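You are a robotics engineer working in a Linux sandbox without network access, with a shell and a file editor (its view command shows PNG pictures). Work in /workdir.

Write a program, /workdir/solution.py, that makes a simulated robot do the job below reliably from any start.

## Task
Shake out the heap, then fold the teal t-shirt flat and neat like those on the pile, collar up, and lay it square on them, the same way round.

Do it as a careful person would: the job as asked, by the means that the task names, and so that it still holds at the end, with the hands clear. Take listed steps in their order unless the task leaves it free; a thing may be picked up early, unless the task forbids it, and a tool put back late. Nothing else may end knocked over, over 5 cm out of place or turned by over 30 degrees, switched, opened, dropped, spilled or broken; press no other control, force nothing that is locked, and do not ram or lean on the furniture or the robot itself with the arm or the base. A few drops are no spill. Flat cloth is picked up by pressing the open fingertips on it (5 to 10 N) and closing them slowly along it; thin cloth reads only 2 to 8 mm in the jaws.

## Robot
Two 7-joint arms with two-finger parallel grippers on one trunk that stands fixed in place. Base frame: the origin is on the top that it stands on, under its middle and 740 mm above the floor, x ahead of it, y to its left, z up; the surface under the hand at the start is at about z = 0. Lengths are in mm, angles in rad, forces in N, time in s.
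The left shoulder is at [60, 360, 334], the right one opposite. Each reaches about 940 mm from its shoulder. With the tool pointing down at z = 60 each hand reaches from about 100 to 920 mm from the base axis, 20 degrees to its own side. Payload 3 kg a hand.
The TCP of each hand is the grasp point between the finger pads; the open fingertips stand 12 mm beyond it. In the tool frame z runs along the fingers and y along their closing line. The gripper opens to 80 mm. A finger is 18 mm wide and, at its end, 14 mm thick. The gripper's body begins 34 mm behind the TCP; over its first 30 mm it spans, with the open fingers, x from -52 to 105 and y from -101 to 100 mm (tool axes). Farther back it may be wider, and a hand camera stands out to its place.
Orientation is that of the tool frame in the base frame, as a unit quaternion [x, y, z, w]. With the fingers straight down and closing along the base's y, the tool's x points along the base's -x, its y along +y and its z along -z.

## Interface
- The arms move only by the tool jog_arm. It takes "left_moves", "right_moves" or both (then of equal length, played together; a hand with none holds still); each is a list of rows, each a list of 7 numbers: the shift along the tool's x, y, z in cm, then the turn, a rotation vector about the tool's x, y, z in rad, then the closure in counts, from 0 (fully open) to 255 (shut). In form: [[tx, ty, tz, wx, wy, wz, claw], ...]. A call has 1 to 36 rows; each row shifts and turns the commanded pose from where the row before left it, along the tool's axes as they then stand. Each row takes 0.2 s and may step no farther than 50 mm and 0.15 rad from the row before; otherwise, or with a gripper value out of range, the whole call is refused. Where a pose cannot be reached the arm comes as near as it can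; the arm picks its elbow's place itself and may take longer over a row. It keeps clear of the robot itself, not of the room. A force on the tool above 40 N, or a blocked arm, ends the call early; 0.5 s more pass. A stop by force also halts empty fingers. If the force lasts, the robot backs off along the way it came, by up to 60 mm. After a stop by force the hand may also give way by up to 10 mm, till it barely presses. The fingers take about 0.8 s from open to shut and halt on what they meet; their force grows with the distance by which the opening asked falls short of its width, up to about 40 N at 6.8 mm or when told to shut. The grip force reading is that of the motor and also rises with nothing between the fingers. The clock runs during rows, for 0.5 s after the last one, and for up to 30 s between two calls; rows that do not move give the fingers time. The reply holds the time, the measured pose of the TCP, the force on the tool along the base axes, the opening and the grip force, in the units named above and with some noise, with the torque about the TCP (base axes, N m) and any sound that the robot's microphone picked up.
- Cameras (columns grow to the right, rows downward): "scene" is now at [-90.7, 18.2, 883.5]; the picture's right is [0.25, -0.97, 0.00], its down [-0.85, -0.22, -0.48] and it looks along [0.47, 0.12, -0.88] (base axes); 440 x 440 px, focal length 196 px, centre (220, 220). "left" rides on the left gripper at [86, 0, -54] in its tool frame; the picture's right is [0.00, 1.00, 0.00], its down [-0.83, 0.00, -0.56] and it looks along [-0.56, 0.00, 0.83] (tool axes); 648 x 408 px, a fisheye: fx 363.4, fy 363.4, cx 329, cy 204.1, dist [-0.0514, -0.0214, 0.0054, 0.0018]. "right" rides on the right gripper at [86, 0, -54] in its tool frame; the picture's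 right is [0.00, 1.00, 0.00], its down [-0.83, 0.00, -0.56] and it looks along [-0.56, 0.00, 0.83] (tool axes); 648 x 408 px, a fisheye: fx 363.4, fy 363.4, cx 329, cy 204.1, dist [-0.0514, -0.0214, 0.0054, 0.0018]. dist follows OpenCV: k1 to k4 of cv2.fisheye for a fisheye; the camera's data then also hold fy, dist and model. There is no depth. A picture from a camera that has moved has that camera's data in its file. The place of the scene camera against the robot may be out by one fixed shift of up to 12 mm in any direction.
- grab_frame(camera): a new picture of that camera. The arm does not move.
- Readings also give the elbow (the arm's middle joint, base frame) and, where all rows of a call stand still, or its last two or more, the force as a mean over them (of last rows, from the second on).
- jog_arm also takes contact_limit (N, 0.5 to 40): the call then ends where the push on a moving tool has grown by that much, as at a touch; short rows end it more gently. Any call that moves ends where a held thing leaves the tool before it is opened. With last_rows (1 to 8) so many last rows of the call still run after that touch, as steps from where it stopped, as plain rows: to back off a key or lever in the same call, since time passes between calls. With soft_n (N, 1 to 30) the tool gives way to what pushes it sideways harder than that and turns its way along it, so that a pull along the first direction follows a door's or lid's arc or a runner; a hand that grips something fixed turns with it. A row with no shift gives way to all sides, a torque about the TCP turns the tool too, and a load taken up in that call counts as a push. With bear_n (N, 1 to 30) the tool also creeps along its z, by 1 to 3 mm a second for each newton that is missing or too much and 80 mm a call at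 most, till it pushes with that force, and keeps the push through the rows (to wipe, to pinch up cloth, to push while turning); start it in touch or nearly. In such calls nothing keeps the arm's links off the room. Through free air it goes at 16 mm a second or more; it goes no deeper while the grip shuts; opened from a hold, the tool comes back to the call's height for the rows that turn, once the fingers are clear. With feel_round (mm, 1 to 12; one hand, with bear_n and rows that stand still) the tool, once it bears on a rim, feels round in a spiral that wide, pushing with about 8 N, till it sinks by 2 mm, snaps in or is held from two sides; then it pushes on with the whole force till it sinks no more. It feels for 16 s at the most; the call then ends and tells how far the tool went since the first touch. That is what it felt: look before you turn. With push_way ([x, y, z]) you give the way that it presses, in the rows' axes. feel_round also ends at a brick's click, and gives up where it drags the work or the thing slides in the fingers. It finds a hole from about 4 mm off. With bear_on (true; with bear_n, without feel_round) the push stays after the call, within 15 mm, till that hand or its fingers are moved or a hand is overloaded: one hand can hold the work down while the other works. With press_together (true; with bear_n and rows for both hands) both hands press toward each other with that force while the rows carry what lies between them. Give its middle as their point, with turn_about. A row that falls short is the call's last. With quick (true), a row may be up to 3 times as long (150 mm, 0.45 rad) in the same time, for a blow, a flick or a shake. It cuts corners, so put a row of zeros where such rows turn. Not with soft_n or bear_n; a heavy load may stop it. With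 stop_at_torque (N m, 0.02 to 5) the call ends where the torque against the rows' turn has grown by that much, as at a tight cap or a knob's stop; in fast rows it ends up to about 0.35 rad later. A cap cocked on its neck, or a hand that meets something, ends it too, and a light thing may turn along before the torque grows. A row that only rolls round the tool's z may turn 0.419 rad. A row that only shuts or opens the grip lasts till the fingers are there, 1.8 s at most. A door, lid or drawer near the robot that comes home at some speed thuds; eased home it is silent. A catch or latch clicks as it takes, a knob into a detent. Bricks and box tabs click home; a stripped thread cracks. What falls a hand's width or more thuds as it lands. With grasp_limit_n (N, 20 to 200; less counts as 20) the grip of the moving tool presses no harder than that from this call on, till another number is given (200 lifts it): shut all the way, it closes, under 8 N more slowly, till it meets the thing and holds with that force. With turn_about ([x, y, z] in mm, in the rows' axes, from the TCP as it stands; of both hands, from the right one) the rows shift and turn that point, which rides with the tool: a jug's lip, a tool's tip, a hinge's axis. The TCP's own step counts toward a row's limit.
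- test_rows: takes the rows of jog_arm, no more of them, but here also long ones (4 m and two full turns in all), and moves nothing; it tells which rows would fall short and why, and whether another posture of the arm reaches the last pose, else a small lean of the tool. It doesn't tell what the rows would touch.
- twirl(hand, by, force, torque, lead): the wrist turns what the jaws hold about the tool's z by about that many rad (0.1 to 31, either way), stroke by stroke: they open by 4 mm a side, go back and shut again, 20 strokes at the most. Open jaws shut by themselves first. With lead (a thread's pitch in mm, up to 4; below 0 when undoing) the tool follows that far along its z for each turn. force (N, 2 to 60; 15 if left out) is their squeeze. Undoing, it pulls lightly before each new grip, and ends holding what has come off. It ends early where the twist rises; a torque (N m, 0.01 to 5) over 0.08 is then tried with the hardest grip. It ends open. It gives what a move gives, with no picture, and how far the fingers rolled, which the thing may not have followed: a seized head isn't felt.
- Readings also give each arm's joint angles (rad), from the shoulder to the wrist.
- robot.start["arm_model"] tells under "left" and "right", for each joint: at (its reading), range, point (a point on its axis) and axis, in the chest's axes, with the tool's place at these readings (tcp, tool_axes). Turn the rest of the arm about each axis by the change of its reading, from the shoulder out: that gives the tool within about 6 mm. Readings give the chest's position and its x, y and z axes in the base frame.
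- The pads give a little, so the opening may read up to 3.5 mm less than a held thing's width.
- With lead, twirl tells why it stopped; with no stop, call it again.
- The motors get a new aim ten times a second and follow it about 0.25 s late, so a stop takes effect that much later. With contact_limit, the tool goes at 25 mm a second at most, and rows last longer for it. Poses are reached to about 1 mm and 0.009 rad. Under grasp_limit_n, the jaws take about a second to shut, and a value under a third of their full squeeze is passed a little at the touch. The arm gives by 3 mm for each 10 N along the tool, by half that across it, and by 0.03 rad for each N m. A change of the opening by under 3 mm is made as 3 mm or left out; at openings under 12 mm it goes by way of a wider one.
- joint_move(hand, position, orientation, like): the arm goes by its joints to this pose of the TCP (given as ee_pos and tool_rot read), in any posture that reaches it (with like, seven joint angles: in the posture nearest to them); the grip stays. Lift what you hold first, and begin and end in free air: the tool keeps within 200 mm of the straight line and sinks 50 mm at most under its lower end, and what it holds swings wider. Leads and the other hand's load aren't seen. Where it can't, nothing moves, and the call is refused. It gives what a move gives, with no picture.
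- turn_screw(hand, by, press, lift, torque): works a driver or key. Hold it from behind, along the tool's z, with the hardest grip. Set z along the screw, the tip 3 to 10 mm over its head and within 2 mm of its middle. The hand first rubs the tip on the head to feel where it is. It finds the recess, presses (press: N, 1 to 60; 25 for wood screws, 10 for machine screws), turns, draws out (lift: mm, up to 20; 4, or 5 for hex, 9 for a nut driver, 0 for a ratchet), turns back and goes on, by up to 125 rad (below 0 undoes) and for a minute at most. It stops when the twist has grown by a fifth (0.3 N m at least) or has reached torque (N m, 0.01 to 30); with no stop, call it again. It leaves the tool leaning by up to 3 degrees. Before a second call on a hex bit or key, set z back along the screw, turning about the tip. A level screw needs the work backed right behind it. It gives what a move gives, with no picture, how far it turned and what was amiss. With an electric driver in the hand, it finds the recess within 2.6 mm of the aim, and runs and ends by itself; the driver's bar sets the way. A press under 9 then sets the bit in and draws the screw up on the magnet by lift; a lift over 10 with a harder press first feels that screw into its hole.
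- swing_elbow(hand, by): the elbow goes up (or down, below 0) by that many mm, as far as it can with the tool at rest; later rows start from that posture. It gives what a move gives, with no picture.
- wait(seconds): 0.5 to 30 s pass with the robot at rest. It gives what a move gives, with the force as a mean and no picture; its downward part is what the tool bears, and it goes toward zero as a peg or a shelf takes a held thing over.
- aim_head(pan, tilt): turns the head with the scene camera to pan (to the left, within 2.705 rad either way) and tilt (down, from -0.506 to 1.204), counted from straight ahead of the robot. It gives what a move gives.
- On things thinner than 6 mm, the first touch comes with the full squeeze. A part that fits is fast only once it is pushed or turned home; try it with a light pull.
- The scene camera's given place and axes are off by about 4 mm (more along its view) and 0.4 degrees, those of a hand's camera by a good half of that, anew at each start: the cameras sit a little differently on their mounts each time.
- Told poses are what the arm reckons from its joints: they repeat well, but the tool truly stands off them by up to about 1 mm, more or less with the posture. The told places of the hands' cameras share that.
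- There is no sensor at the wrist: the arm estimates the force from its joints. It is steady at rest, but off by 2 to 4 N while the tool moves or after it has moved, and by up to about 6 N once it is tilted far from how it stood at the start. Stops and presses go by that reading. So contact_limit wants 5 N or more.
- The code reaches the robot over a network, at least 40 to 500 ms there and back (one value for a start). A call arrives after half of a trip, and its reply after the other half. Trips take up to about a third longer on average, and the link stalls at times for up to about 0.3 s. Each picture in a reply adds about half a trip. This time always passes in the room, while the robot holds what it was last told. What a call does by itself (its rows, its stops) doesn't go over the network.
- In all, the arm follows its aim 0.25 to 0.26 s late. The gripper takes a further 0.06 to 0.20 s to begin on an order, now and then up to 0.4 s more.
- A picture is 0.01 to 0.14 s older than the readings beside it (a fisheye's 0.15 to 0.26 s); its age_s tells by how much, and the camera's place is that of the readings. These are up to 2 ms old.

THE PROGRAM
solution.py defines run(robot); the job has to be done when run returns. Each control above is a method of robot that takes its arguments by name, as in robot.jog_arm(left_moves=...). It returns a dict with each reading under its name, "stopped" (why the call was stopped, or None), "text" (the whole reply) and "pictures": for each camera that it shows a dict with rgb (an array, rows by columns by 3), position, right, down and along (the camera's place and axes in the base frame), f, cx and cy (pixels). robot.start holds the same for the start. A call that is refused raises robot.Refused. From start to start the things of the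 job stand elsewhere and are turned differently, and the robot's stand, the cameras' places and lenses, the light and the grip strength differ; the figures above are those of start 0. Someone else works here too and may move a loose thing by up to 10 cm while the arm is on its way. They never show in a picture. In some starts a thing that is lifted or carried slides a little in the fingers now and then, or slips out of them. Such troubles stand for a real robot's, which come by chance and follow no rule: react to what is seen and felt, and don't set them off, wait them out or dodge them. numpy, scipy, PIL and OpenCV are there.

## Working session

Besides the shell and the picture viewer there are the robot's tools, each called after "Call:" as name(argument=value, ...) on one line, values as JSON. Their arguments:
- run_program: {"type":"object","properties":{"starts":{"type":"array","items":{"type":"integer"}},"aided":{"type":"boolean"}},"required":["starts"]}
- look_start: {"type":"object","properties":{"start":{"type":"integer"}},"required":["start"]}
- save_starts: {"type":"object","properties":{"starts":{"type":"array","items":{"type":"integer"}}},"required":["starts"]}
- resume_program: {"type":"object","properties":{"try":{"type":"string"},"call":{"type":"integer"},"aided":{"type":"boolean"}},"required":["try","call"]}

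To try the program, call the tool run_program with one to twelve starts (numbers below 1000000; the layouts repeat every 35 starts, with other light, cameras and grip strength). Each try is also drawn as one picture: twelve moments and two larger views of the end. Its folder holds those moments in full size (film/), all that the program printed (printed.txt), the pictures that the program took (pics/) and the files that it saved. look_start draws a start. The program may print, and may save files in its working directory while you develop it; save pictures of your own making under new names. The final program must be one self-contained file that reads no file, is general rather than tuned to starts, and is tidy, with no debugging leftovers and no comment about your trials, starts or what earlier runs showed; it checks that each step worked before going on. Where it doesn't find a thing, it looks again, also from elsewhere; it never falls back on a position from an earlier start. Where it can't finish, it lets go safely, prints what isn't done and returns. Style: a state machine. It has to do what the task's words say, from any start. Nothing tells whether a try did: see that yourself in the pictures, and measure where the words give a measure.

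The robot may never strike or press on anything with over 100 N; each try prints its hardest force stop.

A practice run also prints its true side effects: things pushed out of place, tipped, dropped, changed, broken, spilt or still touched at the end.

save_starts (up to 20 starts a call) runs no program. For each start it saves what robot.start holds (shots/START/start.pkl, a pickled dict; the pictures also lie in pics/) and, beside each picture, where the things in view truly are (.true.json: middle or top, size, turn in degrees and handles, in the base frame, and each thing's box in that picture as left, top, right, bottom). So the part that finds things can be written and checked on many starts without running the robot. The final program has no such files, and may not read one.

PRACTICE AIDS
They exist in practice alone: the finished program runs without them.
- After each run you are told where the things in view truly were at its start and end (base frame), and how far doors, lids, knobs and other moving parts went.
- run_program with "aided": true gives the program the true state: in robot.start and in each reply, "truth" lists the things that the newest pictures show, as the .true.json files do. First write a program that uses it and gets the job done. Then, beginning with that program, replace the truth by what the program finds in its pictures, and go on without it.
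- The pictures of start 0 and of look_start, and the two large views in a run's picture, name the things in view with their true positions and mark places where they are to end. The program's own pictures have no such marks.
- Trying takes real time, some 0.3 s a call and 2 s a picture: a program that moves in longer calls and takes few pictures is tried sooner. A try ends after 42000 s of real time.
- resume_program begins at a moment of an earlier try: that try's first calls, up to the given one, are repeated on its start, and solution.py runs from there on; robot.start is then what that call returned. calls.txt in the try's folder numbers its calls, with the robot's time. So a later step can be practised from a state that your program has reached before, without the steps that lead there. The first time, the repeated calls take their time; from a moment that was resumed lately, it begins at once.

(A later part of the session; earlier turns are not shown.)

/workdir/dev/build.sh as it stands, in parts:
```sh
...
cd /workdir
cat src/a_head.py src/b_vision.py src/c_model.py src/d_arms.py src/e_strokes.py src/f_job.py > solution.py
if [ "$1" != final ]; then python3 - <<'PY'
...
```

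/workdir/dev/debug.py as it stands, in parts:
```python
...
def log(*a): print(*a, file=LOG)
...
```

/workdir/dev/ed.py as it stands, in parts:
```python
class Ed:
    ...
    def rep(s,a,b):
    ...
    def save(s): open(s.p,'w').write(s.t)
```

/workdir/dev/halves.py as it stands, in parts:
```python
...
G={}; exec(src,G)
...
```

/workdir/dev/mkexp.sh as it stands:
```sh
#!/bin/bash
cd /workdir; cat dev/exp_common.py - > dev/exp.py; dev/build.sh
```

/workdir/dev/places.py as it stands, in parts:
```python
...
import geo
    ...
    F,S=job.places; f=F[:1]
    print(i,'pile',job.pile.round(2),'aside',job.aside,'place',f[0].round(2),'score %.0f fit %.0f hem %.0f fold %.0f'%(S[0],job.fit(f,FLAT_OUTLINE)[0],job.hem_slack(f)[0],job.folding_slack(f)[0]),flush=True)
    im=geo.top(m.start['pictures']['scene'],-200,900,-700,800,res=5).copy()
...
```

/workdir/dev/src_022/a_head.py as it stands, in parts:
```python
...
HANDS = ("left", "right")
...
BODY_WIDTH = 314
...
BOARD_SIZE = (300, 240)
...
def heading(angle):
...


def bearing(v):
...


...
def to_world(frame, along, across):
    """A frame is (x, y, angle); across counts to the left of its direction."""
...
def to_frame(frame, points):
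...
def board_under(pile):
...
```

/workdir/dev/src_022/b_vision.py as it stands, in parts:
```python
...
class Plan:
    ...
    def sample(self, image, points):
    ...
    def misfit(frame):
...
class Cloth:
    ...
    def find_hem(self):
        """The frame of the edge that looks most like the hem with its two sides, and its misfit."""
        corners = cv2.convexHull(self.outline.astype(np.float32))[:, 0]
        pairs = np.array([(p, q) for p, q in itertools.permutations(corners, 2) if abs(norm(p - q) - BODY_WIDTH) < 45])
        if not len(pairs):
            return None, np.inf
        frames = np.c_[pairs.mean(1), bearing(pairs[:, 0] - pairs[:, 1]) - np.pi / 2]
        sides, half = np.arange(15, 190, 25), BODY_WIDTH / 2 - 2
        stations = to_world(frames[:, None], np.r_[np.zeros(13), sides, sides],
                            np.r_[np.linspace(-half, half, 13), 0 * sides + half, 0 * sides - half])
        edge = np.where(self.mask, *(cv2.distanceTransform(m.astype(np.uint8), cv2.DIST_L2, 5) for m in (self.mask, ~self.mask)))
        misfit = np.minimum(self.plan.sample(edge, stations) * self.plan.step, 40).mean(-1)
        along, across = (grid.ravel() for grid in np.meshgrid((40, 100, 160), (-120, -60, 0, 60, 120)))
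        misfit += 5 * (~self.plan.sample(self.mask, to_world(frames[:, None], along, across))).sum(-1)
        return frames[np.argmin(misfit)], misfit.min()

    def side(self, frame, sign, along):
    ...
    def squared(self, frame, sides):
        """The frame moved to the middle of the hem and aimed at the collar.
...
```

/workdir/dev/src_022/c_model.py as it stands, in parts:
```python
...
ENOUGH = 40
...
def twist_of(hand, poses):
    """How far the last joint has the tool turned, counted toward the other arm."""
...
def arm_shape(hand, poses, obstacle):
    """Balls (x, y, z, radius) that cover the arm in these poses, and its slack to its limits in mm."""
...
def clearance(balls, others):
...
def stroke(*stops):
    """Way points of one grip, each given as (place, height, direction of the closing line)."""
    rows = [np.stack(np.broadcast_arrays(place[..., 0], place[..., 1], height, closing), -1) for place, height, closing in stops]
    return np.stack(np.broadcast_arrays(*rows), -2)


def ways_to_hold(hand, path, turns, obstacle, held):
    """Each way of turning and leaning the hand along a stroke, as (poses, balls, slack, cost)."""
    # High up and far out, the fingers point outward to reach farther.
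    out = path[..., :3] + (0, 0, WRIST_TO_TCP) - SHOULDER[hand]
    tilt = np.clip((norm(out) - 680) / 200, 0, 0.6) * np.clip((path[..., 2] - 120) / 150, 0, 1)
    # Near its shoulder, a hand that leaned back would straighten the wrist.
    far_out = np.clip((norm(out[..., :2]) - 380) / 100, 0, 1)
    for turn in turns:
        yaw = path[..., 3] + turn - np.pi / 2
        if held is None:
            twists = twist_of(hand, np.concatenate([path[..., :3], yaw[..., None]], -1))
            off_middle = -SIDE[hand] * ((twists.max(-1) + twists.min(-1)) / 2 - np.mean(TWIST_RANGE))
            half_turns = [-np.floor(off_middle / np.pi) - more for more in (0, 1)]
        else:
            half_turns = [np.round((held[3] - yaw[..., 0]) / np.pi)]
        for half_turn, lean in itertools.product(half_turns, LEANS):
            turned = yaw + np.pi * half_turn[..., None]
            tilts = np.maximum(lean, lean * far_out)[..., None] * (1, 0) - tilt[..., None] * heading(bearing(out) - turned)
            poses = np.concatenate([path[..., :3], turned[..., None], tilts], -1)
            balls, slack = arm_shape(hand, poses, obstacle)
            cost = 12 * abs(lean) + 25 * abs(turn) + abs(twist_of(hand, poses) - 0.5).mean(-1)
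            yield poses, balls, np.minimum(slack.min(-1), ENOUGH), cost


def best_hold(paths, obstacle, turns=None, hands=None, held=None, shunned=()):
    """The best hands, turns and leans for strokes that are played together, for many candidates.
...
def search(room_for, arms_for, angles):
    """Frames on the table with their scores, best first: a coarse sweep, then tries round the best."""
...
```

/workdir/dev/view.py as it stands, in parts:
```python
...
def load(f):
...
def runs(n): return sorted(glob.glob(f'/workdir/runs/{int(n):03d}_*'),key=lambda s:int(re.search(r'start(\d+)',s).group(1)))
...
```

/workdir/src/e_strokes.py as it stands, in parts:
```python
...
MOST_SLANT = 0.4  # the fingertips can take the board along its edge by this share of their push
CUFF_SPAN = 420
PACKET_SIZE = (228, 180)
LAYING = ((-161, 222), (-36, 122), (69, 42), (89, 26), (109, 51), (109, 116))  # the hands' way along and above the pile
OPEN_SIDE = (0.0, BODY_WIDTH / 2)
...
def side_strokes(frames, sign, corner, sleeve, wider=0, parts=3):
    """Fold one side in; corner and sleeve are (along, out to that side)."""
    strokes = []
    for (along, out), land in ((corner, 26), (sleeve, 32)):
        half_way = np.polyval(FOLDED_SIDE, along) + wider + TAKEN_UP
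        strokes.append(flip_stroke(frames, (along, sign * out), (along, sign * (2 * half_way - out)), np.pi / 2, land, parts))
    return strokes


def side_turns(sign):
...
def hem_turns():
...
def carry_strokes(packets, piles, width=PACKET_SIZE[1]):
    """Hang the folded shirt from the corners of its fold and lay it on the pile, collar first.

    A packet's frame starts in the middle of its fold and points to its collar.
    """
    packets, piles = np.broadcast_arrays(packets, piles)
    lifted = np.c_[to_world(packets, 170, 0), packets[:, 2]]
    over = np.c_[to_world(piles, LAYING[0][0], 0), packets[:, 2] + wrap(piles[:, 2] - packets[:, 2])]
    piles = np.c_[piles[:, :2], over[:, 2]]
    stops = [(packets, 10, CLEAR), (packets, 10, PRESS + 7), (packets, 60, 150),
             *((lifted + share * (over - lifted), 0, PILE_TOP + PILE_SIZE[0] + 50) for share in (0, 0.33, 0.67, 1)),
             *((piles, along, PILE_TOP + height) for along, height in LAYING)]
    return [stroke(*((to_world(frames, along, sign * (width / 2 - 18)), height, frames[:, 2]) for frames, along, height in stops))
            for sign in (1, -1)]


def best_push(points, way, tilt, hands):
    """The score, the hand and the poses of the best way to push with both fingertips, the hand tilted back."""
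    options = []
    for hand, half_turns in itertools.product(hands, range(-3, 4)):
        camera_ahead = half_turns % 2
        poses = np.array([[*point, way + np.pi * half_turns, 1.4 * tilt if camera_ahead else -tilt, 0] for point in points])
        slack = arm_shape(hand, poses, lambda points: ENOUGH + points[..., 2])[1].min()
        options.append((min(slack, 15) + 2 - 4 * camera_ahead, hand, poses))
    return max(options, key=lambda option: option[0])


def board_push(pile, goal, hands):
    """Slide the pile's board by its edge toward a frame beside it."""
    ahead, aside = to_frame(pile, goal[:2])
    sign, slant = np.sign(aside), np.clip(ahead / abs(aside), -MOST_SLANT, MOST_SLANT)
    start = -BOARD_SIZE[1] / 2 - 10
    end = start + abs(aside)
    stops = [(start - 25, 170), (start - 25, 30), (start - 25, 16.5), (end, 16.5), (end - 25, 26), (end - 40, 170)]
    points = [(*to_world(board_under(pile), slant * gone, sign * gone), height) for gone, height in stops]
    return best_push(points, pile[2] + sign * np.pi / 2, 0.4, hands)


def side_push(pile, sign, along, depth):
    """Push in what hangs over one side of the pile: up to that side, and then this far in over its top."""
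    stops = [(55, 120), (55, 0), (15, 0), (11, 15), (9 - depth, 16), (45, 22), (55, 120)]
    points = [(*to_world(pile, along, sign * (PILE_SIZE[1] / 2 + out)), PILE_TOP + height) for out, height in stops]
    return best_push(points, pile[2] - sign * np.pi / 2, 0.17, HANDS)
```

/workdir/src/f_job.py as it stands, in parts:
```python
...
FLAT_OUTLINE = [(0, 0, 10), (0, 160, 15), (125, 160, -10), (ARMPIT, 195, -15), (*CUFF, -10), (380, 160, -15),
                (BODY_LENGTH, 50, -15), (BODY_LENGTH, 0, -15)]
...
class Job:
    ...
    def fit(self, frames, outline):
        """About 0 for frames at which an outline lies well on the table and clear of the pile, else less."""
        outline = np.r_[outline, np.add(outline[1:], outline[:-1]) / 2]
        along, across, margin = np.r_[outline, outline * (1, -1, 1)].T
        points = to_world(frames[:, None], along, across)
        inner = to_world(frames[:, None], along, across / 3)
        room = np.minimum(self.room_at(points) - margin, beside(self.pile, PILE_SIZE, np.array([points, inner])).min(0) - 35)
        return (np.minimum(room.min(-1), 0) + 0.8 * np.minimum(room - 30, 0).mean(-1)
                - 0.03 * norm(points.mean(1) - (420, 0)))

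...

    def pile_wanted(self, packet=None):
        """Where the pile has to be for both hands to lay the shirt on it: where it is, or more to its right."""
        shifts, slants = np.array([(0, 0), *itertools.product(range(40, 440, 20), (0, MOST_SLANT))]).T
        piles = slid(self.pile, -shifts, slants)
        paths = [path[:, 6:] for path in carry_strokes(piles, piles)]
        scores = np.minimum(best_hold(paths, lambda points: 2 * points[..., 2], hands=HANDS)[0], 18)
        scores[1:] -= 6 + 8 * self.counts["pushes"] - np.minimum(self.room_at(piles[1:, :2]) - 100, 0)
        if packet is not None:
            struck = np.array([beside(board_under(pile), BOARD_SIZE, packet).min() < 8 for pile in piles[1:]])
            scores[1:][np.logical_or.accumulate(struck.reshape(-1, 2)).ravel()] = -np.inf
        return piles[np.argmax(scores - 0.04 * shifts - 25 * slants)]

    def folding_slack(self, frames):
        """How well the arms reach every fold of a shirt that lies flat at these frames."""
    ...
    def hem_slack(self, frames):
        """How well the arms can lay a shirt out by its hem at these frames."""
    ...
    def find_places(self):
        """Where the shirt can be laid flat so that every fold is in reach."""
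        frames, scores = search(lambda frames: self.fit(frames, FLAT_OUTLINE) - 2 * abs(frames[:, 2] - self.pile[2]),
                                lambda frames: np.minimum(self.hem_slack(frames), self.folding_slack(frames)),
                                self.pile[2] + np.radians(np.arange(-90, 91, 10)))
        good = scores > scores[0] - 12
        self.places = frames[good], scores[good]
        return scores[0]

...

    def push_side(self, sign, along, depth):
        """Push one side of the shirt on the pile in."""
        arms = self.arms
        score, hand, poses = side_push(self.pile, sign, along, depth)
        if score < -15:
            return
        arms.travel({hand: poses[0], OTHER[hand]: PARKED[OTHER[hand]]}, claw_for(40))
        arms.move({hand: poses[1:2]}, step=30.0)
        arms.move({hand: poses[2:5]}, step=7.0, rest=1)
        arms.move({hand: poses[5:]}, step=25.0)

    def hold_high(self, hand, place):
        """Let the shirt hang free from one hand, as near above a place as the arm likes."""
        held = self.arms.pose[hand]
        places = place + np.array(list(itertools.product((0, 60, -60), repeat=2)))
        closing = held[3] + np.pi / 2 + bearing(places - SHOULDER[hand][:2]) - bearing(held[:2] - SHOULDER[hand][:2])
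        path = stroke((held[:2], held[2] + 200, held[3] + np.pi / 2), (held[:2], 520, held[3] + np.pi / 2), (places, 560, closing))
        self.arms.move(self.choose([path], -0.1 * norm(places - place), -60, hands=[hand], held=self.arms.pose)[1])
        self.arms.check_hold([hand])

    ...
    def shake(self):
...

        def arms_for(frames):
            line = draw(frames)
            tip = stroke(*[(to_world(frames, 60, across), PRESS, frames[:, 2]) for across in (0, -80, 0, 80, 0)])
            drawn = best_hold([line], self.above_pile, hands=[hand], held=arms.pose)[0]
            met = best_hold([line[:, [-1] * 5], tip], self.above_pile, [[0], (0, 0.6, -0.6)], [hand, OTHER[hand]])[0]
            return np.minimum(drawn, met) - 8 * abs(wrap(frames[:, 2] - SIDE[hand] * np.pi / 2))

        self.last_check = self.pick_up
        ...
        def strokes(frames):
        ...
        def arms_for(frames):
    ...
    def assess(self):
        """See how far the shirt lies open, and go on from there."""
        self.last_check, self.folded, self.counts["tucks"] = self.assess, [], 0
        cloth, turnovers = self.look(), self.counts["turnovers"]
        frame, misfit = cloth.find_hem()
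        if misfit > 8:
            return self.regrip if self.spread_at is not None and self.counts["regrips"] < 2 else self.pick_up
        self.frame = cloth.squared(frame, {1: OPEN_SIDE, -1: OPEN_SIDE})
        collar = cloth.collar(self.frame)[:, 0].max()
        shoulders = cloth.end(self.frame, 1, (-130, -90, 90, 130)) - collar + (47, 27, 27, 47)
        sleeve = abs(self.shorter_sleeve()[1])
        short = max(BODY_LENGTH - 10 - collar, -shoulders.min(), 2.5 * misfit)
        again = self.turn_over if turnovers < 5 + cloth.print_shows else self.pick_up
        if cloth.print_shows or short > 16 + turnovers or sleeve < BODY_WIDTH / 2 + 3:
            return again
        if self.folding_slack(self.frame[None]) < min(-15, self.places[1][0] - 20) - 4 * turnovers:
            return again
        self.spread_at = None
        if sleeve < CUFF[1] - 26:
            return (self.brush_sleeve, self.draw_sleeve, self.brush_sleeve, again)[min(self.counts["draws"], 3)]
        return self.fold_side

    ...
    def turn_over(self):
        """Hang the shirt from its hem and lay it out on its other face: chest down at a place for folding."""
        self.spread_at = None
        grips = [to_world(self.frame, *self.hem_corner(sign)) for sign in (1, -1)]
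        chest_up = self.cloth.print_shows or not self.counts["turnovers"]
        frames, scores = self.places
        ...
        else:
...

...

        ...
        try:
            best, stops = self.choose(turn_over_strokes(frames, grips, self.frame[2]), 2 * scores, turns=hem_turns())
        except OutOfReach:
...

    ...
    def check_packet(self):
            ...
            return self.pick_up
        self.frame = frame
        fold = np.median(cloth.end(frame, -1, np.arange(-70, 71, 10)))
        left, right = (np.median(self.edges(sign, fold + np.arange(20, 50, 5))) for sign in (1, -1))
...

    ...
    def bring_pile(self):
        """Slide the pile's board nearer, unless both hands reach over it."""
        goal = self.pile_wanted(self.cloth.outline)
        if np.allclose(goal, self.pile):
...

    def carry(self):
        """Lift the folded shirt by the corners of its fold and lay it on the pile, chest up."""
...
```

```bash
cd /workdir && for r in 031 032; do grep -E "^   1[0-4] jog" runs/${r}_start15/log.txt | sed -E "s/real [0-9]+//" | cut -c1-215; done; python3 - <<'E'
import sys; sys.path.insert(0,'dev')
from ed import Ed
e=Ed('src/c_model.py')
e.rep('''    """Way points of one grip, each given as (place, height, direction of the closing line)."""
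    rows = [np.stack(np.broadcast_arrays(place[..., 0], place[..., 1], height, closing), -1) for place, height, closing in stops]
''','''    """Way points of one grip, each given as (place, height, direction of the closing line).

    A way point's last number, at first 0, turns the fingertips to the left of that direction.
    """
    rows = [np.stack(np.broadcast_arrays(place[..., 0], place[..., 1], height, closing, 0), -1) for place, height, closing in stops]
''')
e.rep('''            tilts = np.maximum(lean, lean * far_out)[..., None] * (1, 0) - tilt[..., None] * heading(bearing(out) - turned)
''','''            leans = lean + path[..., 4] * np.cos(turned - yaw) if path[..., 4].any() else np.maximum(lean, lean * far_out)
            tilts = leans[..., None] * (1, 0) - tilt[..., None] * heading(bearing(out) - turned)
''')
e.rep('''            cost = 12 * abs(lean) + 25 * abs(turn) + abs(twist_of(hand, poses) - 0.5).mean(-1)
''','''            cost = 12 * abs(lean) + 25 * abs(turn) + abs(twist_of(hand, poses) - 0.5).mean(-1)
            cost -= 40 * np.minimum(leans + 0.5 * far_out, 0).min(-1)
''')
e.save()
e=Ed('src/e_strokes.py')
e.rep('''    return [stroke(*((to_world(frames, along, sign * (width / 2 - 18)), height, frames[:, 2]) for frames, along, height in stops))
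            for sign in (1, -1)]
''','''    strokes = []
    for sign in (1, -1):
        path = stroke(*((to_world(frames, along, sign * (width / 2 - 18)), height, frames[:, 2]) for frames, along, height in stops))
        path[:, 2:, 4] = -sign * TOE_IN
        strokes.append(path)
    return strokes
''')
e.rep("CUFF_SPAN = ","TOE_IN = 0.17     # fingertips that turn inward keep the side folds of the hanging shirt shut\nCUFF_SPAN = ")
e.save()
E
dev/mkexp.sh </dev/null; cat > dev/carries.py <<'E'
import sys; sys.path.insert(0,'/workdir/dev')
from halves import *
globals().update({k:v for k,v in G.items() if not k.startswith('__') and k not in ('run',)})
np.set_printoptions(precision=2,suppress=True,linewidth=200)
for n in sys.argv[1:]:
  for run in runs(n):
    m=re.search(r'STATE carry call (\d+).*\n\s+hold \[([^]]*)',open(run+'/log.txt').read())
    if not m: continue
    J=pickle.load(open(run+'/job_%03d.pkl'%int(m[1]),'rb')); j=Job.__new__(Job); j.pile=J['pile']
    s,p=best_hold(carry_strokes(J['packet'][0][None],J['pile'][None],J['packet'][1]),j.above_pile,hands=HANDS)
    (b1,s1),(b2,s2)=(arm_shape(h,p[h][0],j.above_pile) for h in HANDS); c=clearance(b1,b2)
    print(run[14:],'old',m[2],'new %.0f'%s[0],'leans',p['left'][0,1:3,4],p['right'][0,1:3,4],'L %.0f@%d R %.0f@%d C %.0f@%d'%(s1.min(),s1.argmin(),s2.min(),s2.argmin(),c.min(),c.argmin()))
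E
python3 dev/carries.py 18 19 22
```

```text
   10 jog 23  t 339.4  ('l', [310, 244, 321], 6.4, [0, -2, 2], 'q', [0.1, -1.1, 0.2, 3.0, 0.4, 1.1, -1.3]) ('r', [337, 137, 321], 6.2, [-1, 0, -1], 'q', [0.3, -0.0, 0.7, 2.2, 0.3, 0.8, -1.0]) 
   12 jog 5  t 341.7  ('l', [311, 244, 273], 6.4, [1, -2, 2], 'q', [-0.1, -1.0, 0.4, 3.0, 0.7, 1.1, -1.5]) ('r', [337, 138, 273], 6.2, [-2, -1, 0], 'q', [0.3, 0.1, 0.7, 2.2, 0.3, 0.7, -1.0]) 
   13 jog 11  t 344.6  ('l', [555, 303, 78], 6.6, [-2, -2, 4], 'q', [-0.2, 0.4, 0.3, 2.4, 0.5, 0.3, -1.8]) ('r', [580, 198, 79], 6.4, [-2, 0, 3], 'q', [0.5, 1.0, 0.4, 1.4, -0.1, 0.7, -1.0]) 
   14 jog 1  t 346.2  ('l', [556, 304, 77], 27.6, [0, -2, 1], 'q', [-0.2, 0.4, 0.3, 2.4, 0.5, 0.3, -1.8]) ('r', [580, 197, 77], 28.4, [0, 0, 2], 'q', [0.5, 1.0, 0.4, 1.4, -0.1, 0.7, -1.0]) 
   10 jog 23  t 337.4  ('l', [308, 260, 322], 6.4, [1, -2, 2], 'q', [0.0, -1.1, 0.1, 3.0, 0.5, 1.2, -1.4]) ('r', [342, 119, 321], 6.8, [-1, 2, 0], 'q', [0.2, -0.1, 0.8, 2.2, 0.5, 0.8, -1.1]) 
   12 jog 5  t 339.6  ('l', [307, 262, 274], 6.4, [-1, -2, 2], 'q', [-0.4, -1.2, 0.6, 3.0, 0.9, 1.3, -1.7]) ('r', [342, 120, 273], 6.8, [-2, 0, 0], 'q', [0.2, 0.0, 0.8, 2.3, 0.4, 0.6, -1.1]) 
   13 jog 11  t 342.6  ('l', [549, 322, 76], 6.4, [0, -3, 3], 'q', [-0.7, 0.4, 0.7, 2.5, 0.3, 0.3, -1.7]) ('r', [584, 179, 78], 7.2, [-3, 0, 3], 'q', [0.4, 1.0, 0.5, 1.4, -0.1, 0.6, -1.1]) 
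   14 jog 1  t 348.3  ('l', [549, 323, 76], 27.6, [0, -2, 2], 'q', [-0.7, 0.4, 0.7, 2.5, 0.3, 0.3, -1.7]) ('r', [585, 178, 77], 28.2, [0, -2, 2], 'q', [0.4, 1.0, 0.5, 1.5, -0.1, 0.6, -1.1]) 
018_start0 old 7.52 new 8 leans [ 0.   -0.17] [-0.17 -0.34] L 20@1 R 27@11 C 18@1
018_start1 old 15.82 new 13 leans [ 0.   -0.17] [ 0.   -0.17] L 21@11 R 40@10 C 19@9
018_start3 old 21.85 new 19 leans [-0.17 -0.34] [ 0.   -0.17] L 41@10 R 36@11 C 41@10
018_start4 old 32.62 new 9 leans [ 0.   -0.17] [-0.17 -0.34] L 33@7 R 41@10 C 19@1
018_start5 old 17.72 new -11 leans [0.2  0.03] [ 0.   -0.17] L 19@7 R 40@10 C -8@1
018_start9 old 11.66 new 20 leans [-0.17 -0.34] [ 0.   -0.17] L 36@7 R 40@10 C 37@1
018_start12 old -1.33 new -10 leans [ 0.   -0.17] [ 0.   -0.17] L 20@1 R -2@11 C 20@10
018_start26 old 12.54 new 7 leans [ 0.   -0.17] [ 0.   -0.17] L 27@11 R 40@10 C 9@9
019_start6 old 24.9 new -17 leans [0.   0.17] [ 0.   -0.17] L 40@10 R -15@11 C -11@0
019_start8 old -1.02 new 5 leans [0.4  0.57] [ 0.   -0.17] L 25@7 R 15@7 C 12@7
019_start13 old 13.13 new -17 leans [ 0.   -0.17] [0.2  0.03] L -5@7 R 40@10 C -7@0
019_start20 old 30.34 new 15 leans [-0.17 -0.36] [-0.35 -0.52] L 41@10 R 43@10 C 37@1
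019_start21 old -11.28 new 24 leans [-0.17 -0.34] [-0.17 -0.34] L 41@10 R 30@11 C 33@1
019_start22 old 12.73 new 3 leans [ 0.   -0.17] [ 0.   -0.17] L 11@7 R 40@10 C 25@10
019_start24 old -1.28 new 3 leans [0.4  0.57] [-0.17 -0.34] L 23@7 R 29@7 C 17@1
019_start28 old 26.14 new 18 leans [-0.17 -0.34] [-0.35 -0.52] L 41@10 R 43@10 C 41@10
019_start30 old -34.43 new -32 leans [0.   0.17] [ 0.   -0.17] L 40@10 R -27@7 C -30@7
022_start2 old 10.11 new -8 leans [0.2  0.37] [-0.17 -0.34] L 29@11 R 38@7 C 11@1
022_start14 old 22.66 new 18 leans [-0.17 -0.34] [-0.35 -0.52] L 41@10 R 43@10 C 45@1
022_start15 old 9.83 new 3 leans [ 0.   -0.17] [ 0.   -0.17] L 10@7 R 40@10 C 15@10
022_start17 old -2.53 new 15 leans [0.4  0.57] [-0.17 -0.34] L 42@5 R 26@11 C 25@0
022_start18 old 1.73 new -3 leans [ 0.   -0.17] [ 0.   -0.17] L 5@7 R 40@10 C 18@10
022_start19 old 3. new 8 leans [0.2  0.37] [-0.17 -0.34] L 41@10 R 15@11 C 15@0
022_start23 old 16.65 new 7 leans [ 0.   -0.17] [ 0.   -0.17] L 40@10 R 20@11 C 14@10
022_start25 old 1.87 new 20 leans [0.4  0.57] [-0.17 -0.34] L 29@1 R 30@11 C 31@0
022_start30 old 10.95 new 18 leans [0.4  0.57] [-0.17 -0.34] L 35@7 R 27@7 C 28@7
```

```bash
cd /workdir && python3 - <<'E'
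import sys; sys.path.insert(0,'dev')
from ed import Ed
e=Ed('src/e_strokes.py')
e.rep("(-161, 222)","(-150, 214)")
e.save()
e=Ed('src/f_job.py')
e.rep('''    def pile_wanted(self, packet=None):''','''    def pile_wanted(self, packet=None, outline=None):''')
e.rep('''        paths = [path[:, 6:] for path in carry_strokes(piles, piles)]
''','''        paths = [path[:, 6:] for path in carry_strokes(piles, piles)] if packet is None else carry_strokes(packet, piles)
''')
e.rep("BOARD_SIZE, packet).min() < 8","BOARD_SIZE, outline).min() < 8")
e.rep("self.pile_wanted(self.cloth.outline)","self.pile_wanted(self.packet[0], self.cloth.outline)")
e.save()
e=Ed('dev/carries.py')
e.rep("r'STATE carry call (\\d+).*\\n\\s+hold \\[([^]]*)'","r'STATE bring_pile call (\\d+)[\\s\\S]*?STATE carry.*\\n\\s+hold \\[([^]]*)'")
e.rep("j.pile=J['pile']\n","j.pile=J['pile']; j.counts=J['counts']; j.room_at=lambda p:200+0*p[...,0]; F=J['packet'][0]\n    j.pile=j.pile_wanted(F,to_world(F,np.linspace(0,215,9).repeat(2),np.tile((90,-90),9))); print(to_frame(J['pile'],j.pile[:2]).round(),end=' '); J['pile']=j.pile\n")
e.save()
E
dev/build.sh; python3 dev/carries.py 18 19 22
```

```text
[  -0. -260.] 018_start0 old 7.52 new 8 leans [ 0.   -0.17] [-0.35 -0.52] L 40@10 R 27@11 C 21@1
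[   0. -200.] 018_start5 old 17.72 new 11 leans [ 0.   -0.17] [ 0.   -0.17] L 19@7 R 40@10 C 34@10
[  -0. -260.] 018_start12 old -1.33 new -1 leans [ 0.   -0.17] [ 0.   -0.17] L 25@1 R 6@11 C 18@10
[  -0. -100.] 019_start6 old 24.9 new 15 leans [ 0.   -0.17] [ 0.   -0.17] L 28@7 R 40@10 C 23@9
[  88. -220.] 019_start8 old -1.02 new 25 leans [ 0.   -0.17] [ 0.   -0.17] L 40@10 R 40@10 C 33@9
[  96. -240.] 019_start13 old 13.13 new 5 leans [ 0.   -0.17] [ 0.   -0.17] L 33@7 R 28@2 C 20@10
[  0. -40.] 019_start21 old -11.28 new 27 leans [-0.17 -0.34] [-0.17 -0.34] L 41@10 R 40@11 C 33@1
[   0. -140.] 019_start22 old 12.73 new 1 leans [0.4  0.57] [ 0.   -0.17] L 15@7 R 30@11 C 8@1
[  -0. -220.] 019_start24 old -1.28 new 3 leans [0.4  0.57] [-0.17 -0.34] L 39@7 R 19@7 C 16@7
[  -0. -180.] 019_start28 old 26.14 new 18 leans [-0.17 -0.34] [-0.35 -0.52] L 41@10 R 43@10 C 40@10
[  88. -220.] 019_start30 old -34.43 new 15 leans [0.4  0.57] [-0.17 -0.34] L 43@10 R 29@7 C 24@0
[  0. -40.] 022_start2 old 10.11 new 5 leans [-0.35 -0.52] [-0.17 -0.34] L 40@1 R 41@10 C 27@1
[  -0. -200.] 022_start14 old 22.66 new 21 leans [-0.17 -0.34] [-0.17 -0.34] L 41@10 R 41@10 C 45@1
[  -0. -280.] 022_start15 old 9.83 new 10 leans [ 0.   -0.17] [ 0.   -0.17] L 20@1 R 40@10 C 18@10
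[   0. -260.] 022_start17 old -2.53 new 15 leans [0.4  0.57] [-0.17 -0.34] L 43@10 R 39@11 C 25@0
[0. 0.] 022_start18 old 1.73 new -1 leans [0.4  0.57] [-0.17 -0.34] L 8@7 R 41@10 C 19@1
[  -0. -180.] 022_start19 old 3. new 21 leans [0.4  0.57] [-0.17 -0.34] L 43@10 R 41@10 C 30@0
[  -0. -280.] 022_start23 old 16.65 new 8 leans [ 0.   -0.17] [ 0.   -0.17] L 20@1 R 37@11 C 16@10
[  -0. -260.] 022_start25 old 1.87 new 15 leans [0.4  0.57] [-0.17 -0.34] L 24@1 R 41@10 C 32@0
[  88. -220.] 022_start30 old 10.95 new 17 leans [0.4  0.57] [-0.17 -0.34] L 43@10 R 29@7 C 26@7
```

```bash
cd /workdir && python3 - <<'E'
import sys; sys.path.insert(0,'dev')
from ed import Ed
s=open('src/e_strokes.py').read()
s=s[:s.index('def best_push')]+'''def board_push(pile, goal, hands):
    """The score, the hand and the poses of the best way to slide the pile's board toward a frame beside it.

    Both fingertips push against its edge, and the hand leans away from the pile.
    """
    ahead, aside = to_frame(pile, goal[:2])
    sign, slant = np.sign(aside), np.clip(ahead / abs(aside), -MOST_SLANT, MOST_SLANT)
    start = -BOARD_SIZE[1] / 2 - 10
    end = start + abs(aside)
    stops = [(start - 25, 170), (start - 25, 30), (start - 25, 16.5), (end, 16.5), (end - 25, 26), (end - 40, 170)]
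    options = []
    for hand, half_turns in itertools.product(hands, range(-3, 4)):
        camera_ahead = half_turns % 2
        yaw, lean = pile[2] + np.pi * (sign / 2 + half_turns), 0.55 if camera_ahead else -0.4
        poses = np.array([[*to_world(board_under(pile), slant * gone, sign * gone), height, yaw, lean, 0] for gone, height in stops])
        slack = arm_shape(hand, poses, lambda points: ENOUGH + points[..., 2])[1].min()
        options.append((min(slack, 15) + 2 - 4 * camera_ahead, hand, poses))
    return max(options, key=lambda option: option[0])
'''
open('src/e_strokes.py','w').write(s)
e=Ed('src/b_vision.py')
e.rep('''        sides, half = np.arange(15, 190, 25), BODY_WIDTH / 2 - 2
''','''        misfits = self.hem_misfit(frames)
        if misfits.min() > 12:
            return None, np.inf
        frame = self.squared(frames[np.argmin(misfits)], {1: OPEN_SIDE, -1: OPEN_SIDE})
        return frame, min(misfits.min(), self.hem_misfit(frame[None])[0])

    def hem_misfit(self, frames):
        """How far the outline is, on average, from that of an open shirt's lower half at these frames."""
        sides, half = np.arange(15, 190, 25), BODY_WIDTH / 2 - 2
''')
e.rep('''        misfit += 5 * (~self.plan.sample(self.mask, to_world(frames[:, None], along, across))).sum(-1)
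        return frames[np.argmin(misfit)], misfit.min()
''','''        return misfit + 5 * (~self.plan.sample(self.mask, to_world(frames[:, None], along, across))).sum(-1)
''')
e.save()
e=Ed('src/f_job.py')
s=e.s if hasattr(e,'s') else None
t=open('src/f_job.py').read()
t=t[:t.index('    def push_side')]+t[t.index('    def hold_high'):]
open('src/f_job.py','w').write(t)
e=Ed('src/f_job.py')
e.rep("        self.frame = cloth.squared(frame, {1: OPEN_SIDE, -1: OPEN_SIDE})\n","        self.frame = frame\n")
e.rep('''        return (np.minimum(room.min(-1), 0) + 0.8 * np.minimum(room - 30, 0).mean(-1)
                - 0.03''','''        return (np.interp(room.min(-1), (-1000, 0, 35), (-1000, 0, 12)) + 0.8 * np.minimum(room - 30, 0).mean(-1)
                - 0.03''')
e.rep('"""About 0 for frames at which an outline lies well on the table and clear of the pile, else less."""','"""Above 0 for frames at which an outline lies well on the table and clear of the pile, else below."""')
e.rep('''        frames, scores = search(lambda frames: self.fit(frames, FLAT_OUTLINE) - 2 * abs(frames[:, 2] - self.pile[2]),
                                lambda frames: np.minimum(self.hem_slack(frames), self.folding_slack(frames)),
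                                self.pile[2] + np.radians(np.arange(-90, 91, 10)))
''','''        def arms_for(frames):
            slack = np.minimum(self.hem_slack(frames), self.folding_slack(frames))
            return np.minimum(slack, 5 + slack / 2)

        frames, scores = search(lambda frames: self.fit(frames, FLAT_OUTLINE) - 2 * abs(frames[:, 2] - self.pile[2]),
                                arms_for, self.pile[2] + np.radians(np.arange(-90, 91, 10)))
''')
e.rep("2 * scores, turns=hem_turns()","3 * scores, turns=hem_turns()")
e.save()
E
sed -i "s/'score %.0f fit %.0f hem %.0f fold %.0f'%(S\[0\],/'edge %.0f score %.0f fit %.0f hem %.0f fold %.0f'%(job.room_at(W(f[0],sym(HALF))).min(),S[0],/; s/'aside',job.aside,/'A'*(job.aside is not None),/; s/'pile',job.pile.round(2),//" dev/places.py
dev/build.sh; (python3 dev/places.py /tmp/p1.png 0 1 2 3 5 7 8 11 12 13 14 15 >/tmp/o1 & python3 dev/places.py /tmp/p2.png 18 19 21 24 26 27 29 30 31 32 33 34 >/tmp/o2; wait); cat /tmp/o1 /tmp/o2
```

```text
0  place [210.58  41.35  -0.4 ] edge 97 score 27 fit 10 hem 26 fold 25
1 A place [186.22  43.51  -0.95] edge 5 score -44 fit -9 hem -35 fold -35
2 A place [187.44  69.25  -0.83] edge -36 score -70 fit -42 hem -28 fold -23
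3  place [208.03  43.43  -0.37] edge 70 score 27 fit 11 hem 27 fold 25
5  place [241.35  28.84  -0.55] edge 45 score 22 fit 9 hem 29 fold 20
7  place [266.05 117.    -0.54] edge 84 score 28 fit 10 hem 34 fold 27
8  place [213.89  60.84  -0.35] edge 16 score 13 fit 11 hem 20 fold 2
11 OutOfReach('the table has no room for folding that the arms can reach')
12  place [218.31  33.53  -0.5 ] edge 30 score 24 fit 9 hem 24 fold 23
13 A place [187.79   4.82  -0.62] edge 5 score -15 fit 2 hem -10 fold -16
14  place [279.2  124.81  -0.5 ] edge 70 score 28 fit 10 hem 38 fold 28
15  place [228.16  24.7   -0.51] edge 65 score 22 fit 9 hem 19 fold 20
18  place [214.29  33.14  -0.26] edge 55 score 12 fit 11 hem 23 fold 2
19  place [216.62 -44.41   0.42] edge 57 score 29 fit 10 hem 31 fold 28
21 A place [194.    74.24  -0.76] edge -25 score -42 fit -22 hem -19 fold -19
24  place [212.44  69.38  -0.38] edge 20 score 14 fit 11 hem 18 fold 4
26 A place [215.27  53.41  -0.81] edge 5 score -10 fit -7 hem -3 fold -2
27 A place [189.67  80.81  -0.76] edge -21 score -42 fit -18 hem -21 fold -24
29  place [226.62  85.99  -0.53] edge 20 score 22 fit 11 hem 26 fold 15
30  place [219.57  77.96  -0.46] edge 15 score 19 fit 9 hem 26 fold 11
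31  place [254.61  11.03  -0.52] edge 27 score 22 fit 8 hem 19 fold 19
32  place [238.75  -1.41  -0.73] edge 30 score 9 fit 7 hem 3 fold 3
33  place [202.01  37.89  -0.27] edge 20 score 22 fit 11 hem 14 fold 13
34  place [222.76  34.09  -0.47] edge 60 score 24 fit 10 hem 26 fold 22
```

```bash
cd /workdir && wc -l src/*.py && cat dev/exp.py && echo ------- && cat dev/exp_022.py && echo ---- && cat dev/build.sh && cat dev/mkexp.sh && cat dev/debug.py
```

```text
   96 src/a_head.py
  208 src/b_vision.py
  152 src/c_model.py
  203 src/d_arms.py
  122 src/e_strokes.py
  690 src/f_job.py
 1471 total
_look = Job.look
def look(s, *a, **k):
    c = _look(s, *a, **k)
    if s.folded and s.last_check == s.check_sides:
        f = c.squared(s.frame, {g: OPEN_SIDE for g in (1, -1) if g not in s.folded} or {1: FOLDED_SIDE, -1: FOLDED_SIDE})
        log("   sides", s.folded, [c.side(f, g, (30, 120, 210, 300, 370)).round().astype(int).tolist() for g in (1, -1)], "collar", c.collar(f).round().astype(int).tolist())
    if s.last_check == s.check_packet: log("   packet", np.round(fit_box(c.outline, s.frame[2])[1:]))
    return c
Job.look = look
_tip = Job.sleeve_tip
def sleeve_tip(s, sign):
    r = _tip(s, sign); log("   sleeve", r.round()); return r
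Job.sleeve_tip = sleeve_tip
_lap = Job.look_at_pile
def look_at_pile(s, near, top):
    r = _lap(s, near, top)
    if r and top > PILE_TOP:
        o, g = (to_frame(s.pile, p) for p in r); log("   onpile", o.min(0).round(), o.max(0).round(), "print", (g - s.pile_print).round())
    return r
Job.look_at_pile = look_at_pile
_ov = Job.overview
def overview(s):
    r = _ov(s)
    if s.pile is None: pickle.dump(r[0], open("overview.pkl", "wb"))
    return r
Job.overview = overview
def restore(job, run, call):
    d = f"/workdir/runs/{run}"
    job.__dict__.update(pickle.load(open(sorted(__import__("glob").glob(d + "/job_*.pkl"))[1], "rb")))
    job.table = plan = Plan([pickle.load(open(d + "/overview.pkl", "rb"))], (400, 0), 800, 0.0, 5.0)
    heap = min(plan.blobs(plan.teal, 8000), key=lambda b: norm(plan.points[b].mean(0) - job.where))
    job.room = find_room(plan, heap, beside(board_under(job.pile), BOARD_SIZE, plan.points) < 20)
    job.__dict__.update(pickle.load(open(d + "/job_%03d.pkl" % call, "rb")))
    job.arms.reading = job.robot.wait(seconds=0.5); job.arms.pose = {h: job.arms.measured(h) for h in HANDS}
def side_view(s, sign, name):
    hand = "left" if sign > 0 else "right"
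    with contextlib.suppress(Trouble):
        pose = np.r_[to_world(s.pile, 0, 230 * sign), 120, s.pile[2] - sign * np.pi / 2, -0.45, 0]
        s.arms.travel({hand: raised(pose, 150), OTHER[hand]: PARKED[OTHER[hand]]}, claw=0); s.arms.move({hand: [pose]})
        from PIL import Image
        Image.fromarray(np.asarray(s.robot.grab_frame(camera=hand)["pictures"][hand]["rgb"], np.uint8)).save(name)
        s.arms.move({hand: [raised(pose, 150)]})
_init = Arms.__init__
def init(s, robot, obstacle):
    if "left_ee_pos" not in robot.start: robot.start = robot.wait(seconds=0.5)
    _init(s, robot, obstacle)
Arms.__init__ = init
RUN = int((os.getcwd().split("/")[-1].split("_")[0] + "0").replace("mock", "")) // 10
def stop(job, state, history): return state.__name__ == "recover"
-------
_look = Job.look
def look(s, *a, **k):
    c = _look(s, *a, **k)
    if s.folded and s.last_check == s.check_sides:
        f = c.squared(s.frame, {g: OPEN_SIDE for g in (1, -1) if g not in s.folded} or {1: FOLDED_SIDE, -1: FOLDED_SIDE})
        log("   sides", s.folded, [c.side(f, g, (30, 120, 210, 300, 370)).round().astype(int).tolist() for g in (1, -1)], "collar", c.collar(f).round().astype(int).tolist())
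    if s.last_check == s.check_packet: log("   packet", np.round(fit_box(c.outline, s.frame[2])[1:]))
    return c
Job.look = look
_tip = Job.sleeve_tip
def sleeve_tip(s, sign):
    r = _tip(s, sign); log("   sleeve", r.round()); return r
Job.sleeve_tip = sleeve_tip
_lap = Job.look_at_pile
def look_at_pile(s, near, top):
    r = _lap(s, near, top)
    if r and top > PILE_TOP:
        o, g = (to_frame(s.pile, p) for p in r); log("   onpile", o.min(0).round(), o.max(0).round(), "print", (g - s.pile_print).round())
    return r
Job.look_at_pile = look_at_pile
_fop = Job.fault_on_pile
def fault_on_pile(s):
    r = _fop(s); log("   fault", r)
    with contextlib.suppress(Trouble):
        pose = np.r_[to_world(s.pile, 0, -230), 120, s.pile[2] + np.pi / 2, -0.45, 0]
        s.arms.travel({"right": raised(pose, 150), "left": PARKED["left"]}, claw=0); s.arms.move({"right": [pose]})
        from PIL import Image
        Image.fromarray(np.asarray(s.robot.r.grab_frame(camera="right")["pictures"]["right"]["rgb"], np.uint8)).save("side_%d.png" % s.counts["carries"]); s.robot.n += 1; log("   %d grab_frame {'camera': 'right'} side" % s.robot.n)
        s.arms.move({"right": [raised(pose, 150)]})
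        if r is None and START % 2:
            for al in (-25, 15):
                pose = np.r_[to_world(s.pile, al, 0), 130, s.pile[2], 0, 0]
                s.arms.move({"right": [pose]}, claw_for(30)); s.arms.move({"right": [raised(pose, -45)]}, step=20.0); s.arms.touch_down(["right"]); s.arms.move({"right": [pose]})
            s.photograph(s.pile[:2], 450)
    return r
Job.fault_on_pile = fault_on_pile
_ov = Job.overview
def overview(s):
    r = _ov(s)
    if s.pile is None: pickle.dump(r[0], open("overview.pkl", "wb"))
    return r
Job.overview = overview
def stop(job, state, history): return job.arms.reading["time"] > 430 and state.__name__ in ("pick_up", "turn_over", "regrip", "take_off") or job.counts["troubles"] > 4
----
#!/bin/bash
# build.sh [final]
cd /workdir
cat src/a_head.py src/b_vision.py src/c_model.py src/d_arms.py src/e_strokes.py src/f_job.py > solution.py
if [ "$1" != final ]; then python3 - <<'PY'
d=open('/workdir/dev/debug.py').read().replace('exec(open("/workdir/dev/exp.py").read())',open('/workdir/dev/exp.py').read())
open('/workdir/solution.py','a').write(d)
PY
fi
python3 -m py_compile solution.py && rm -rf __pycache__
#!/bin/bash
cd /workdir; cat dev/exp_common.py - > dev/exp.py; dev/build.sh


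# ================= development only
import os, time, traceback, json, pickle
LOG = open("log.txt", "w", buffering=1)
np.set_printoptions(precision=2, suppress=True, linewidth=200)
def log(*a): print(*a, file=LOG)
START = int(os.environ.get("START") or os.getcwd().split("start")[-1].split("_")[0])
class Spy:
    def __init__(s, r): s.r = r; s.start = r.start; s.Refused = r.Refused; s.n = 0
    def __getattr__(s, name):
        f = getattr(s.r, name)
        def g(**kw):
            t = time.time(); r = f(**kw); s.n += 1
            if name == "jog_arm":
                hs = [h for h in HANDS if h + "_moves" in kw]
                extra = {k: r[k] for k in r if k not in s.start and "joints allow" not in k and k != "truth" and "mean force" not in k}
                log("   %d jog" % s.n, len(kw[hs[0] + "_moves"]), "real %.0f" % (time.time() - t), "t", r["time"], r["stopped"] or "",
                    *[(h[0], np.round(r[h + "_ee_pos"]).astype(int).tolist(), r[h + "_width"], np.round(r[h + "_force"]).astype(int).tolist(), "q", np.round(r[h + "_joint angles"], 1).tolist()) for h in hs], {k: v for k, v in extra.items() if "stop" not in k} or "")
            else:
                log("   %d" % s.n, name, kw if name != "test_rows" else r["text"][:600], *[{k: v for k, v in t.items() if k in ("own_corners", "top_z", "corners", "neck")} for t in r.get("truth", []) if t["name"] == "teal t-shirt" and name == "grab_frame" and kw["camera"] != "scene"])
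                for t in r.get("truth", []):
                    if t["name"].startswith("folded") and t["centre"][2] > 30 and name == "grab_frame": log("   truepile", t["centre"][:2], t["yaw"])
                if name == "swing_elbow": log("   elbow", r[kw["hand"] + "_elbow"], r[kw["hand"] + "_joint angles"], r["stopped"])
            return r
        return g
_best_hold = best_hold
def best_hold(paths, *a, **k):
    r = _best_hold(paths, *a, **k)
    if len(paths[0]) <= 3: log("   hold", r[0], {h: p[np.argmax(r[0])][min(1, p.shape[1] - 1)] for h, p in r[1].items() if not np.isnan(p[np.argmax(r[0])]).any()})
    return r
_search = search
def search(*a):
    t = time.process_time(); r = _search(*a); log("   search", r[0][0], r[1][0].round(1), "cpu %.1f" % (time.process_time() - t)); return r
_choose = Job.choose
def choose(s, paths, *a, **k):
    r = _choose(s, paths, *a, **k)
    if len(paths[0]) > 3: log("   chose", s.places[0][r[0]], s.places[1][r[0]].round(1), {h: p[1] for h, p in r[1].items()})
    return r
Job.choose = choose
def setup(job): return job.survey
def stop(job, state, history): return False
exec(open("/workdir/dev/exp.py").read())
def run(robot):
    job = Job(Spy(robot)); history = []
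    state = setup(job); t0 = time.time()
    for _ in range(MOST_STEPS):
        log("STATE", state.__name__, "call", job.robot.n, "t", job.arms.reading["time"], "real %.0f" % (time.time() - t0)); history.append(state.__name__)
        try:
            pickle.dump({k: v for k, v in job.__dict__.items() if k not in ("robot", "arms", "cloth", "last_check", "table", "room")}, open("job_%03d.pkl" % job.robot.n, "wb"))
            state = state()
        except (Trouble, robot.Refused) as trouble:
            log("TROUBLE", trouble); state = job.recover; history.append("!" + str(trouble)[:40])
        except Exception:
            log(traceback.format_exc()); history.append("CRASH"); break
        log("   pile", job.pile, "frame", job.frame, job.packet and np.round(job.packet[1:]))
        if state is None or stop(job, state, history): break
    print(" ".join(h for h in history if h not in ("assess", "check_sides", "check_packet", "take_far_tip", "shake", "survey", "check_pile", "recover", "bring_pile")))
```

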